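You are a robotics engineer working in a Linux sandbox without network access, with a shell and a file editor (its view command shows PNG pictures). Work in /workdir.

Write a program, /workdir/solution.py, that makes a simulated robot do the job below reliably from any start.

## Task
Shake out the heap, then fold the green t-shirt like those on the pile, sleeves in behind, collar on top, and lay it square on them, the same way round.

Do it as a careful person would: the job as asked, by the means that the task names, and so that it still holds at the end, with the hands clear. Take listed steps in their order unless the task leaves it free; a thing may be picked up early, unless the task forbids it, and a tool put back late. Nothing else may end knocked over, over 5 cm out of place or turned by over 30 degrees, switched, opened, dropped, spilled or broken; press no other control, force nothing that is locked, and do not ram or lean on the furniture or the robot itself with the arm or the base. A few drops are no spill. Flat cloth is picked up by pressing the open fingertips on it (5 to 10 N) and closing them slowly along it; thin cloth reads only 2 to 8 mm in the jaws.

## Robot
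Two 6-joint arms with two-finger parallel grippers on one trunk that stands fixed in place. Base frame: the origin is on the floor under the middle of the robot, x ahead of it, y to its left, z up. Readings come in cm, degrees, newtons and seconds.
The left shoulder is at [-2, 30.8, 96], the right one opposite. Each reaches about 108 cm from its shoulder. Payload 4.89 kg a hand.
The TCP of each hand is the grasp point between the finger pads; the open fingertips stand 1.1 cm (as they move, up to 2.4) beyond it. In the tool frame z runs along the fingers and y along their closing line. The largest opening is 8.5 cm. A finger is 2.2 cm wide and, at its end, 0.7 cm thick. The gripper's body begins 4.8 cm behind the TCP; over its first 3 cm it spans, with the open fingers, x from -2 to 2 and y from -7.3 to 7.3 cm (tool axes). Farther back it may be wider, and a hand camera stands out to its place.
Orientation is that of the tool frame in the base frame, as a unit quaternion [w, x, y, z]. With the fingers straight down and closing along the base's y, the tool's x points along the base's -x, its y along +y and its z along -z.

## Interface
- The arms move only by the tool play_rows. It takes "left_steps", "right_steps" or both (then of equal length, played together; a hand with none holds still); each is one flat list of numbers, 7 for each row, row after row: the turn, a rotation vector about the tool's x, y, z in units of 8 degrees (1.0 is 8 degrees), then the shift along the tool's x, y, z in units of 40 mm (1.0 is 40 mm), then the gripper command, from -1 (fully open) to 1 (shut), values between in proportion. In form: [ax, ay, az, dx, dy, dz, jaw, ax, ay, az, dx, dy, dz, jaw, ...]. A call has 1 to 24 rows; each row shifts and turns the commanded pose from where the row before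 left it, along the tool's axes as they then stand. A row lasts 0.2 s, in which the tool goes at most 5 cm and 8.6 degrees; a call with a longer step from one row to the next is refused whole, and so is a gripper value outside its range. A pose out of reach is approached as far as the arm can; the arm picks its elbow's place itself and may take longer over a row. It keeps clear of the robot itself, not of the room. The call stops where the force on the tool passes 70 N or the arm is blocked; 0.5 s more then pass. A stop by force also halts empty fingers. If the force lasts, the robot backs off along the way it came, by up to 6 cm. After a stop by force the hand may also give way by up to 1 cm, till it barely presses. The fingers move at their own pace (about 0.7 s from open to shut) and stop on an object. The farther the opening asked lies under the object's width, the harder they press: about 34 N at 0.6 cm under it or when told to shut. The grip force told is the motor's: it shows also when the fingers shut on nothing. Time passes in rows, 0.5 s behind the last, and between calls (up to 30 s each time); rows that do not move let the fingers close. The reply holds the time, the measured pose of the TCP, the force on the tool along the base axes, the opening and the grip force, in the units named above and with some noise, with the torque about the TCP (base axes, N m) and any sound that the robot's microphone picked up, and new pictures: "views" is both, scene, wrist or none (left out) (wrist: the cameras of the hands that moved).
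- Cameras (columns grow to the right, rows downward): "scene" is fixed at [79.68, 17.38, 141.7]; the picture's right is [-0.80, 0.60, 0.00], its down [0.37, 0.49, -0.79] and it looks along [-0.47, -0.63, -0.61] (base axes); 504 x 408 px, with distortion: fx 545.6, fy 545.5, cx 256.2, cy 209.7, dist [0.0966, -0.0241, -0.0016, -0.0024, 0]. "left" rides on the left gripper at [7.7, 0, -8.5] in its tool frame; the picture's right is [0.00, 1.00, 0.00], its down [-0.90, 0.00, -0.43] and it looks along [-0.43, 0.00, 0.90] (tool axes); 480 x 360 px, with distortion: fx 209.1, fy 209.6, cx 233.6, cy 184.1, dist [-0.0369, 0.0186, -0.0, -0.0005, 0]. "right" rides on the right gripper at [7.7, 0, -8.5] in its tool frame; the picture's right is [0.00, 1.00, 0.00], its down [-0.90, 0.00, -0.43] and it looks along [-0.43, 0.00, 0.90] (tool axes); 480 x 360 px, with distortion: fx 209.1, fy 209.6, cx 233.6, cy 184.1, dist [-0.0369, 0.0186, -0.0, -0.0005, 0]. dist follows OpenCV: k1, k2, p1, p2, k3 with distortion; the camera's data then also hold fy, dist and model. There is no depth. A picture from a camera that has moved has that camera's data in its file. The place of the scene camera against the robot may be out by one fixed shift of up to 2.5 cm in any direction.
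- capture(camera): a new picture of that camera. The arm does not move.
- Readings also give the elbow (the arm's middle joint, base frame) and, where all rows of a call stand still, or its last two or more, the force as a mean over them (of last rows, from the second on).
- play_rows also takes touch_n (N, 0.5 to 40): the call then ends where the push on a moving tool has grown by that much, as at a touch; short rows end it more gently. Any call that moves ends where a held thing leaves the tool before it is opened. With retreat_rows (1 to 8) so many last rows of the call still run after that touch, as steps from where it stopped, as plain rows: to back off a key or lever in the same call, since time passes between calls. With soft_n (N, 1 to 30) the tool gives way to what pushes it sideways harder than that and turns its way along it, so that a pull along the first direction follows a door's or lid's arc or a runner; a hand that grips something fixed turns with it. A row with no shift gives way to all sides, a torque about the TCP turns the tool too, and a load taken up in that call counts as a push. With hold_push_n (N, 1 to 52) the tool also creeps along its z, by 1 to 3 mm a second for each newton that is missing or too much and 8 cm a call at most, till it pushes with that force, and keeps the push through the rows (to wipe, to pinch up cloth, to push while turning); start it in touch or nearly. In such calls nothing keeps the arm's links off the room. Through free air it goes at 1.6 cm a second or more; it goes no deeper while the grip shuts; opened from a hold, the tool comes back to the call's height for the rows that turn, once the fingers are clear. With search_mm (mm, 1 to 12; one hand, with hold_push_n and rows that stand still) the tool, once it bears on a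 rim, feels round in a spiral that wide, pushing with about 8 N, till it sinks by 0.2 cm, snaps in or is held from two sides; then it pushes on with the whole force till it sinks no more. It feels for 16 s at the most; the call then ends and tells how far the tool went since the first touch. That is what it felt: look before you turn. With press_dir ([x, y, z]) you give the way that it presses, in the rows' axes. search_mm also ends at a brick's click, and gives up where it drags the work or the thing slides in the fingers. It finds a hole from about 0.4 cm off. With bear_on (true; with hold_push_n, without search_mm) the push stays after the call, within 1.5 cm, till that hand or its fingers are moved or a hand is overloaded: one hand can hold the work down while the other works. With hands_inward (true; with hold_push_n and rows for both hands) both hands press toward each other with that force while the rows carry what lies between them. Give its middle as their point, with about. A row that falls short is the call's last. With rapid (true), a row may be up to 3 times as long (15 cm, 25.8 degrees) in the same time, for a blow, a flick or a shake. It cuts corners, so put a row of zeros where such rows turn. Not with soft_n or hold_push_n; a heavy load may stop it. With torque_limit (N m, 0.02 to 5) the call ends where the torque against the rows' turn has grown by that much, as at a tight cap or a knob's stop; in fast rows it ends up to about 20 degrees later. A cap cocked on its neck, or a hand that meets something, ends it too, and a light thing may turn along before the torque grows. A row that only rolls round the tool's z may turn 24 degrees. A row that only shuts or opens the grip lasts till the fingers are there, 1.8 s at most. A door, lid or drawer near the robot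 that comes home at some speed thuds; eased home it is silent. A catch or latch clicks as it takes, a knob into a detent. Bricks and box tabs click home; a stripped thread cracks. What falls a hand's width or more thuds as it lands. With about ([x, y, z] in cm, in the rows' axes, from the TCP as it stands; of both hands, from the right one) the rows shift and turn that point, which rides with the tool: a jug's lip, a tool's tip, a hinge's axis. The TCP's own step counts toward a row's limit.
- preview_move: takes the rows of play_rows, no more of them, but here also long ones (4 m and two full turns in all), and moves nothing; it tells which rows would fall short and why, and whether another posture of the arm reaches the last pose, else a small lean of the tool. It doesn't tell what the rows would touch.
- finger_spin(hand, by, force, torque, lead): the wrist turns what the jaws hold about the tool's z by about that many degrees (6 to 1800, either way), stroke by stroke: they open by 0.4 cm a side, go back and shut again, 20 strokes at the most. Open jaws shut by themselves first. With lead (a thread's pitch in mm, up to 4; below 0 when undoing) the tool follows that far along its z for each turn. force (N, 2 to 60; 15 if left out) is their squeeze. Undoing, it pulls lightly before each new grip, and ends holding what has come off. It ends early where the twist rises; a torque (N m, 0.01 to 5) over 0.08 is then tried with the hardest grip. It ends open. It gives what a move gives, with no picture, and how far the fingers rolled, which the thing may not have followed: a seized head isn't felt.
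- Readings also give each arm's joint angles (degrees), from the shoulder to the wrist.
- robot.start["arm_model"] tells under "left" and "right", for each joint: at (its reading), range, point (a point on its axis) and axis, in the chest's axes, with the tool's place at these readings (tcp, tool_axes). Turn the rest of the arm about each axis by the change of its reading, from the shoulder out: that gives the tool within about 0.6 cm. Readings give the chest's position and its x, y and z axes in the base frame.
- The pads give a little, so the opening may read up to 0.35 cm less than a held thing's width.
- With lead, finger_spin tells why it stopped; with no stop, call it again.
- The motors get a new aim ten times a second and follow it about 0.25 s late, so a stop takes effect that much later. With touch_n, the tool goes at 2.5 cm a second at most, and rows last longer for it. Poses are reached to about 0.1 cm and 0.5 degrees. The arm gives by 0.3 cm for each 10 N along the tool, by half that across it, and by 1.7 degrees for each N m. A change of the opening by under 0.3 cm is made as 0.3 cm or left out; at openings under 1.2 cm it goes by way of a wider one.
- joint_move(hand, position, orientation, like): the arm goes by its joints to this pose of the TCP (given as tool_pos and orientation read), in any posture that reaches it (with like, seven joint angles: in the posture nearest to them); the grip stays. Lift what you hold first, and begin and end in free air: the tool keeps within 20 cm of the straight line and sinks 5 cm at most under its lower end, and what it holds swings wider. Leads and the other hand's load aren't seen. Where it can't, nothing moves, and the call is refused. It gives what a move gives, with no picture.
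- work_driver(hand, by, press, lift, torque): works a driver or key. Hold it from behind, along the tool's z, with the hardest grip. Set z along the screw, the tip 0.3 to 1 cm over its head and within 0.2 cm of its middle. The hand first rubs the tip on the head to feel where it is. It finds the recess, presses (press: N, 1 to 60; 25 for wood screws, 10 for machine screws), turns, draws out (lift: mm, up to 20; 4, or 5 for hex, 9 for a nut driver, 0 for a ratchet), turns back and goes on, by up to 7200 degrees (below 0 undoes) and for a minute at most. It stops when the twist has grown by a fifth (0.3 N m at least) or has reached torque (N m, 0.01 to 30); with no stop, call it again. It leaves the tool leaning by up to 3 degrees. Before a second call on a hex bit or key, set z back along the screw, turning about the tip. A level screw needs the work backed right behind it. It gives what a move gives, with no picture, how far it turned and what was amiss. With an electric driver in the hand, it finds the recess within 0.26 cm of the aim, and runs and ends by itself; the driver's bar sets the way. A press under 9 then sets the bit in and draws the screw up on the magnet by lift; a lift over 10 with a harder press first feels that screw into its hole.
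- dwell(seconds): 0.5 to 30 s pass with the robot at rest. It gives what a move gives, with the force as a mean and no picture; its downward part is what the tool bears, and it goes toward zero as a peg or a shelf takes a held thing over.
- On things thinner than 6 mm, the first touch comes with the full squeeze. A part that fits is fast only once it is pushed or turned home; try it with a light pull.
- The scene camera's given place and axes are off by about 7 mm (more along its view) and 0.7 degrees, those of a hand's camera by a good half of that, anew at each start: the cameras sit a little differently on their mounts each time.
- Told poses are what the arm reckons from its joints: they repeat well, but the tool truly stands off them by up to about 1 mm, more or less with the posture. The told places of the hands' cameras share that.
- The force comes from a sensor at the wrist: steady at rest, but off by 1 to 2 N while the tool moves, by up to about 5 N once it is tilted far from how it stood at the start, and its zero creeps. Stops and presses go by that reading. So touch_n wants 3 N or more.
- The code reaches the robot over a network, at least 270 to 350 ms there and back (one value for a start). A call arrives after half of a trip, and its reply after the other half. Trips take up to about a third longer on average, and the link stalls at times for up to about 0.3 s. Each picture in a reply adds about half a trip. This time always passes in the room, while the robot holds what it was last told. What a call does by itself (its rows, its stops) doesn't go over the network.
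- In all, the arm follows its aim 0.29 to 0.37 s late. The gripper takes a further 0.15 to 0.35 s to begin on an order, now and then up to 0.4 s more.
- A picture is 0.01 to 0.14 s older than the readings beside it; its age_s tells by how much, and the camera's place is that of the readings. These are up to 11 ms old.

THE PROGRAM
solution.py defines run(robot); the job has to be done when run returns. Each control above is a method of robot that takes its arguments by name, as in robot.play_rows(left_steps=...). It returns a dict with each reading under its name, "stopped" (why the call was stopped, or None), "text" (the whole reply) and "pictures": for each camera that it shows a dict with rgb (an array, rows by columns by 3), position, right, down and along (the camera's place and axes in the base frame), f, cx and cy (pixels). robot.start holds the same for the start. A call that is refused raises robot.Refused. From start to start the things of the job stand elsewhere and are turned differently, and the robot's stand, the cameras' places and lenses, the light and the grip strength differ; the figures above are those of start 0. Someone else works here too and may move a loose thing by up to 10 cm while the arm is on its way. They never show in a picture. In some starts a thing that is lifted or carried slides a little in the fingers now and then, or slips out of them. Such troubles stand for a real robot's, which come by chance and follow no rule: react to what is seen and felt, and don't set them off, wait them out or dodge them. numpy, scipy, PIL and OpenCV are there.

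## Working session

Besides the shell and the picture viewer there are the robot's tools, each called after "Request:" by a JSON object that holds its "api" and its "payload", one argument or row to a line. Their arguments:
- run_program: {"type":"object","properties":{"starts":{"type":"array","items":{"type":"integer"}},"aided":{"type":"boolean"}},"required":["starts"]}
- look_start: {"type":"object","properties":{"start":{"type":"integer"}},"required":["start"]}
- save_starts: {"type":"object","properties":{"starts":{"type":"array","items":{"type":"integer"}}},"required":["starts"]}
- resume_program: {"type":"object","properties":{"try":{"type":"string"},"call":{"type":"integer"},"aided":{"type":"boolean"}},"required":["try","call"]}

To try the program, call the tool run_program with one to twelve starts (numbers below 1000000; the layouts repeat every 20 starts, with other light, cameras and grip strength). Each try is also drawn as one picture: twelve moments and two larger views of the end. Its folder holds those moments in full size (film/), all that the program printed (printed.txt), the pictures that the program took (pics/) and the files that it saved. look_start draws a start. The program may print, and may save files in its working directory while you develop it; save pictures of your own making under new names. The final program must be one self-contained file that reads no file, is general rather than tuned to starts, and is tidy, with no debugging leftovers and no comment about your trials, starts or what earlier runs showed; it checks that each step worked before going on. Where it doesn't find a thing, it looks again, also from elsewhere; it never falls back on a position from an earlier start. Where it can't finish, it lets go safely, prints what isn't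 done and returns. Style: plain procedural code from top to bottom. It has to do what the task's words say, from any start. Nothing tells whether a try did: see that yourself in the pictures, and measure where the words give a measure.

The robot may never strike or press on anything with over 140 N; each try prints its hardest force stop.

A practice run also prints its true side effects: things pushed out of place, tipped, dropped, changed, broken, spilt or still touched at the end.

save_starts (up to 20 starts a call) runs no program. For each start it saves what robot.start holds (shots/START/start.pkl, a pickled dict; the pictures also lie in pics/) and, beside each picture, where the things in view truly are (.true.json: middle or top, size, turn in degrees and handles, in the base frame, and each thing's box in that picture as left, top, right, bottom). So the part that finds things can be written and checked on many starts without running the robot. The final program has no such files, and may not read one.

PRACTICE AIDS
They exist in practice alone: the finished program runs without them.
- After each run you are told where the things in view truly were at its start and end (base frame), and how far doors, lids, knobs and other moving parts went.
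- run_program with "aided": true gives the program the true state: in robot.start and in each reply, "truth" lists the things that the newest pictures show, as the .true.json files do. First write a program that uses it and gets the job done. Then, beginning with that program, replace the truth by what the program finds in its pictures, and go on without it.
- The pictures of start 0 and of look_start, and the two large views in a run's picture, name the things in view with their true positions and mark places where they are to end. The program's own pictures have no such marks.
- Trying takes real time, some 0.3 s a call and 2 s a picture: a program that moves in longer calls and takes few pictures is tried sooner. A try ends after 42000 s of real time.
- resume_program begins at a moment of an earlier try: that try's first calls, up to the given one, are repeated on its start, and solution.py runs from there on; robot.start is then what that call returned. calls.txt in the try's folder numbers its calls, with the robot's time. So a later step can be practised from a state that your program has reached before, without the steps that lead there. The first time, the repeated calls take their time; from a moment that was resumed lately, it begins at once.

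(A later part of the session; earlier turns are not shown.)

```bash
cd /workdir && cat src/a_head.py src/b_vision.py
```

```text
"""Shake out a heaped t-shirt, fold it like the shirts on the pile and lay it on them.

Lengths are in cm and angles in degrees, in the robot's base frame.
"""
import cv2
import numpy as np
from scipy import ndimage, optimize
from scipy.spatial.transform import Rotation

HANDS = ('left', 'right')
SIDE = {'left': 1, 'right': -1}
ARM_BASE = {'left': np.array([6.0, 42.0, 96.0]), 'right': np.array([6.0, -42.0, 96.0])}
UP = np.array([0.0, 0.0, 1.0])
OPEN, SHUT = 8.5, 0.0
CAMERA = np.array([7.7, 0.0, -8.5])
TILT = 6    # a shirt that hangs by its side stays flat only while its collar end is the lower one
PATIENCE = 1150    # seconds after which the job is not begun afresh

# The ways in which a hand may swing and twist away from a wanted orientation to ease the arm.
SWINGS = Rotation.concatenate([
    Rotation.from_rotvec([(a, b, 0) for a in range(-90, 91, 3) for b in range(-90, 91, 3) if np.hypot(a, b) <= 95],
                         degrees=True) * Rotation.from_euler('z', twist, degrees=True)
    for twist in (0, -12, 12, -25, 25)])
SWING_SIZES, SWINGS = np.degrees(SWINGS.magnitude()), SWINGS.as_matrix()

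# Half the outline of the flat shirt, as (sideways, up) from the middle of the back of its neck.
OUTLINE = np.array([(0, 0), (4, 0.5), (7.6, 2.2), (9, 0.8), (21, -4.5), (37, -15.3), (29.7, -28), (24.7, -26)])
SLEEVE_TIP = np.array([37, -15.3])
SHIRT_LENGTH = 65.5
COLLAR_SEAM = np.array([(1.2 - 9.6 * np.cos(t), 8.5 * np.sin(t)) for t in np.linspace(-1.35, 1.35, 40)])
PRINT_TO_NECK, PRINT_SLANT = 21.5, 6.3
TABLE_SIZE = np.array([80.0, 153.0])    # its far edge and its left end stand against walls
BOARD_RIM = np.array([3.6, 3.5])    # how much longer and wider the board is than the shirts on it

# The map on which pictures are laid out, as seen from straight above.
CELL = 0.25
MAP_ORIGIN = np.array([10.0, -80.0])
MAP = MAP_ORIGIN + CELL * np.stack(np.mgrid[:460, :880], axis=-1)

now = {}    # the robot, its latest readings and the openings last asked of its jaws
room = {}   # what has been measured of the table and the pile


class Mishap(Exception):
    """A step did not work out."""


# ---------------------------------------------------------------- geometry

def toward(angle):
    return np.array([np.cos(np.radians(angle)), np.sin(np.radians(angle))])


def angle_of(vector):
    return np.degrees(np.arctan2(vector[1], vector[0]))


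def wrap(angle, around=0, period=360):
    return (angle - around + period / 2) % period - period / 2 + around


def frame(angle):
    return np.column_stack([toward(angle), toward(angle + 90)])


def unit(vector):
    return np.asarray(vector, float) / np.linalg.norm(vector)


def point(xy, z):
    return np.array([xy[0], xy[1], z], float)


# ---------------------------------------------------------------- seeing

def sample(picture, image, points):
    """The image's values where the points (rows x columns x 3) show; NaN where the hand hides them."""
    axes = np.array([picture['right'], picture['down'], picture['along']], np.float32)
    local = (points - np.array(picture['position'])).astype(np.float32) @ axes.T
    depth = np.maximum(local[..., 2], 0.1)
    x, y = np.clip(local[..., 0] / depth, -2, 2), np.clip(local[..., 1] / depth, -2, 2)
    k1, k2, p1, p2, k3 = picture['dist']
    r2 = x * x + y * y
    gain = 1 + r2 * (k1 + r2 * (k2 + r2 * k3))
    column = (x * gain + 2 * p1 * x * y + p2 * (r2 + 2 * x * x)) * picture['f'] + picture['cx']
    row = (y * gain + p1 * (r2 + 2 * y * y) + 2 * p2 * x * y) * picture['fy'] + picture['cy']
    values = cv2.remap(image, column.astype(np.float32), row.astype(np.float32), cv2.INTER_LINEAR,
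                       borderValue=np.nan)
    values[(y > 0.6) | ((y > 0.12) & (np.abs(x) > 0.33)) | (r2 > 2.5) | (depth < 5)] = np.nan
    return values


def green_image(picture):
    """About 1 on the green cloth and 0 elsewhere."""
    red, green, blue = cv2.split(np.log(cv2.GaussianBlur(picture['rgb'].astype(np.float32), (3, 3), 0) + 8))
    tint = green - 0.6 * red - 0.4 * blue
    tint[blue > green + 0.12] = 0
    return np.clip((tint - 0.03) / 0.31, 0, 1)


def level(z):
    return np.dstack([MAP, np.full(MAP.shape[:2], z)])


def green_map(picture, z):
    return sample(picture, green_image(picture), level(z))


def at(cells, places):
    """A map's values at these places."""
    return ndimage.map_coordinates(cells, np.moveaxis(places - MAP_ORIGIN, -1, 0) / CELL, order=1, mode='nearest')


def depth_in(mask):
    return ndimage.distance_transform_edt(mask) * CELL


def near(xy, radius):
    return np.linalg.norm(MAP - xy, axis=-1) < radius


def patches(mask):
    """The sizeable connected parts of a mask with their holes filled, the largest first."""
    labels, count = ndimage.label(cv2.morphologyEx(mask.astype(np.uint8), cv2.MORPH_OPEN, np.ones((3, 3))))
    areas = np.bincount(labels.ravel())[1:] * CELL ** 2
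    return [ndimage.binary_fill_holes(labels == k + 1) for k in np.argsort(-areas) if areas[k] > 100]


def box_of(mask, near_angle=0):
    """Middle, angle, size (along that angle, across it) and fullness of the rectangle a patch forms."""
    points = MAP[mask]
    angle = wrap(cv2.minAreaRect(points.astype(np.float32))[2], near_angle, 90)
    for _ in range(2):
        local = points @ frame(angle)
        low, high = local.min(axis=0), local.max(axis=0)
        stations = np.linspace(0.8 * low[0] + 0.2 * high[0], 0.2 * low[0] + 0.8 * high[0], 12)
        cuts = [local[np.abs(local[:, 0] - station) < 0.5, 1] for station in stations]
        sides = np.array([(cut.min(), cut.max()) for cut in cuts])
        turn = np.degrees(np.arctan(np.polyfit(stations, sides.mean(axis=1), 1)[0]))
        angle += turn
    angle -= turn
    across = np.median(sides, axis=0)
    along = np.percentile(local[:, 0], [0.5, 99.5])
    size = np.array([along[1] - along[0], across[1] - across[0]]) + CELL
    middle = frame(angle) @ [along.mean(), across.mean()]
    inside = (np.abs((points - middle) @ frame(angle)) < size / 2 + 1).all(axis=1)
    fullness = min(inside.sum() * CELL ** 2 / size.prod(), inside.mean())
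    return {'middle': middle, 'angle': angle, 'size': size, 'fullness': fullness}


def within(box, margin):
    local = (MAP - box['middle']) @ frame(box['angle'])
    return (np.abs(local) < box['size'] / 2 + margin).all(axis=-1)


def table_edge(pictures, axis, inside, stretch):
    """Going down one axis from a place on the table, the first straight step in brightness."""
    places = np.arange(inside, inside - 75, -CELL)
    grid = np.meshgrid(places, np.arange(*stretch, 0.5), indexing='ij')
    points = np.dstack([grid[axis], grid[1 - axis], np.full(grid[0].shape, room['table'])])
    steps = []
    for picture in pictures:
        light = np.log(picture['rgb'].astype(np.float32).mean(axis=2) + 10)
        light[green_image(picture) > 0.4] = np.nan
        light = sample(picture, light, points)
        steps.append(light[6:] - light[:-6])
    steps = np.ma.masked_invalid(np.hstack(steps))
    strength = np.abs(np.ma.median(steps, axis=1).filled(0)) * (steps.count(axis=1) > 25)
    strength = ndimage.gaussian_filter1d(strength, 2)
    if strength.max() < 0.08:
        raise Mishap('an edge of the table is not to be seen')
    first = np.argmax(strength > min(0.12, 0.5 * strength.max()))
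    return places[3 + first + np.argmax(strength[first:first + 10])]


def shirt_patch(picture):
    """The loose shirt's patch on the table (None if there is none), and which cells were in view."""
    green = green_map(picture, room['table'] + 0.8)
    found = patches((green > 0.5) & ~within(room['pile'], 3))
    return (found[0] if found else None), np.isfinite(green)


def outermost(mask, middle, bias):
    """A place on the table just inside the patch's tip that is farthest from the middle, biased one way."""
    usable = (depth_in(mask) >= 1.3) & (MAP[..., 0] < 96)
    usable &= (MAP[..., 1] > room['right_edge'] + 2.5) & (MAP[..., 0] > max(room['near_edge'] + 2.5, 28))
    if not usable.any():
        raise Mishap('no part of the shirt can be pinched')
    places = MAP[usable]
    score = np.linalg.norm(places - middle, axis=1) + (places - middle) @ bias
    return places[near(places[np.argmax(score)], 3)[usable] & (score > score.max() - 0.8)].mean(axis=0)


def outline_points(side):
    """Points along the neck, both shoulders and one sleeve, and the outward normals there."""
    corners = np.vstack([OUTLINE[4:0:-1] * (-1, 1), OUTLINE])
    points, normals = [], []
    for a, b in zip(corners, corners[1:]):
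        count = int(np.ceil(np.linalg.norm(b - a)))
        points += [a + (b - a) * (k + 0.5) / count for k in range(count)]
        normals += [unit((a[1] - b[1], b[0] - a[0]))] * count
    return np.array(points)[:, ::-1] * (1, side), np.array(normals)[:, ::-1] * (1, side)


def fit_shoulders(mask, seen):
    """Neck, direction of the collar, side of the spread sleeve and the share of the outline that fits."""
    depth = depth_in(mask) - depth_in(~mask)
    coarse = np.where(mask, 1, -1 * seen)[::4, ::4].astype(np.float32)
    best = (-np.inf,)
    for side in (1, -1):
        points, normals = outline_points(side)
        for angle in range(0, 360, 5):
            kernel = np.zeros((91, 91), np.float32)
            for offset in (-2.5, -1.2, 1.2, 2.5):
                cells = np.rint((points + offset * normals) @ frame(angle).T).astype(int) + 45
                np.add.at(kernel, tuple(cells.T), -np.sign(offset))
            score = cv2.filter2D(coarse, -1, kernel, borderType=cv2.BORDER_CONSTANT)
            if score.max() > best[0]:
                best = (score.max(), MAP_ORIGIN + np.unravel_index(np.argmax(score), score.shape), angle, side)
    _, neck, angle, side = best
    points = outline_points(side)[0]

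    def misfit(guess):
        return at(depth, guess[:2] + points @ frame(guess[2]).T)

    result = optimize.least_squares(misfit, [*neck, angle], loss='cauchy', f_scale=0.5, diff_step=1e-3).x
    return result[:2], result[2], side, np.mean(np.abs(misfit(result)) < 1.2)


def print_on(picture, z, mask):
    """The area of the white print inside a patch, the print's middle and the line on which it stands upright."""
    green = np.nan_to_num(green_map(picture, z), nan=1)
    white = np.clip(1 - green / 0.7, 0, 1) * (depth_in(mask) > 2)
    if white.sum() < 100:
        return 0, None, None
    places, weights = MAP[white > 0], white[white > 0]
    shortest = np.linalg.eigh(np.cov(places.T, aweights=weights))[1][:, 0]
    return white.sum() * CELL ** 2, np.average(places, axis=0, weights=weights), angle_of(shortest) + PRINT_SLANT


def creases(picture, z):
    """How much darker the green cloth is at each cell than round about it."""
    light = np.log(picture['rgb'][..., 1].astype(np.float32) + 8)
    light[ndimage.minimum_filter(green_image(picture), 3) < 0.55] = np.nan
    light = sample(picture, light, level(z))
    known = np.isfinite(light).astype(np.float32)
    fine, broad = (cv2.GaussianBlur(np.nan_to_num(light), (0, 0), blur) / (cv2.GaussianBlur(known, (0, 0), blur) + 1e-6)
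                   for blur in (1, 4))
    return (broad - fine) * known


def front_of(picture, z, mask):
    """The neck of the shirt in a patch and the way its collar points; None unless print and collar both show."""
    area, middle, upright = print_on(picture, z, mask)
    if area < 25:
        return None
    dark = creases(picture, z)
    fits = []
    for angle in (upright, upright + 180):
        necks = middle + PRINT_TO_NECK * toward(angle) + CELL * np.mgrid[-14:15, -14:15].reshape(2, -1).T
        seams = at(dark, necks[:, None] + COLLAR_SEAM @ frame(angle).T)
        best = np.argmax(np.clip(seams, -0.02, 0.02).mean(axis=1))
        fits.append((np.mean(seams[best] > 0.008), necks[best], angle))
    share, neck, angle = max(fits, key=lambda fit: fit[0])
    now['share'] = share, min(f[0] for f in fits), area    #DBG
    if share < 0.75:
        return None
    return neck, wrap(angle + wrap(angle_of(neck - middle) + 1.3 - angle) / 2)


def span(mask, origin, angle, axis, station):
    """In the frame at an origin and angle: where a patch begins and ends along one axis, at a station on the other."""
    local = (MAP[mask] - origin) @ frame(angle)
    band = local[np.abs(local[:, 1 - axis] - station) < 1, axis]
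    if len(band) < 20:
        raise Mishap('the shirt does not lie where it was laid')
    return band.min(), band.max()


def lowest_tip(pictures, hold):
    """The lowest point of the cloth hanging from a hold, carved from several views; None if unseen."""
    x, y, z = np.meshgrid(np.arange(-22, 22, 0.5) + hold[0], np.arange(-22, 22, 0.5) + hold[1],
                          np.arange(room['table'] + 7, hold[2] - 40, 0.5), indexing='ij')
    points = np.stack([x, y, z], axis=-1).reshape(-1, x.shape[2], 3)
    solid = np.all([sample(p, green_image(p), points) > 0.5 for p in pictures], axis=0).reshape(x.shape)
    labels, count = ndimage.label(solid, np.ones((3, 3, 3)))
    if count == 0 or solid.sum() < 500:
        return None
    body = points.reshape(*x.shape, 3)[labels == 1 + np.argmax(np.bincount(labels.ravel())[1:])]
    away = unit((hold - np.mean([picture['position'] for picture in pictures], axis=0))[:2])
    rank = body[:, 2] + 0.3 * body[:, :2] @ away    # the carved shape trails off behind the cloth
    tip = body[rank < rank.min() + 0.6]
    return point(tip.mean(axis=0), tip[:, 2].min())
```

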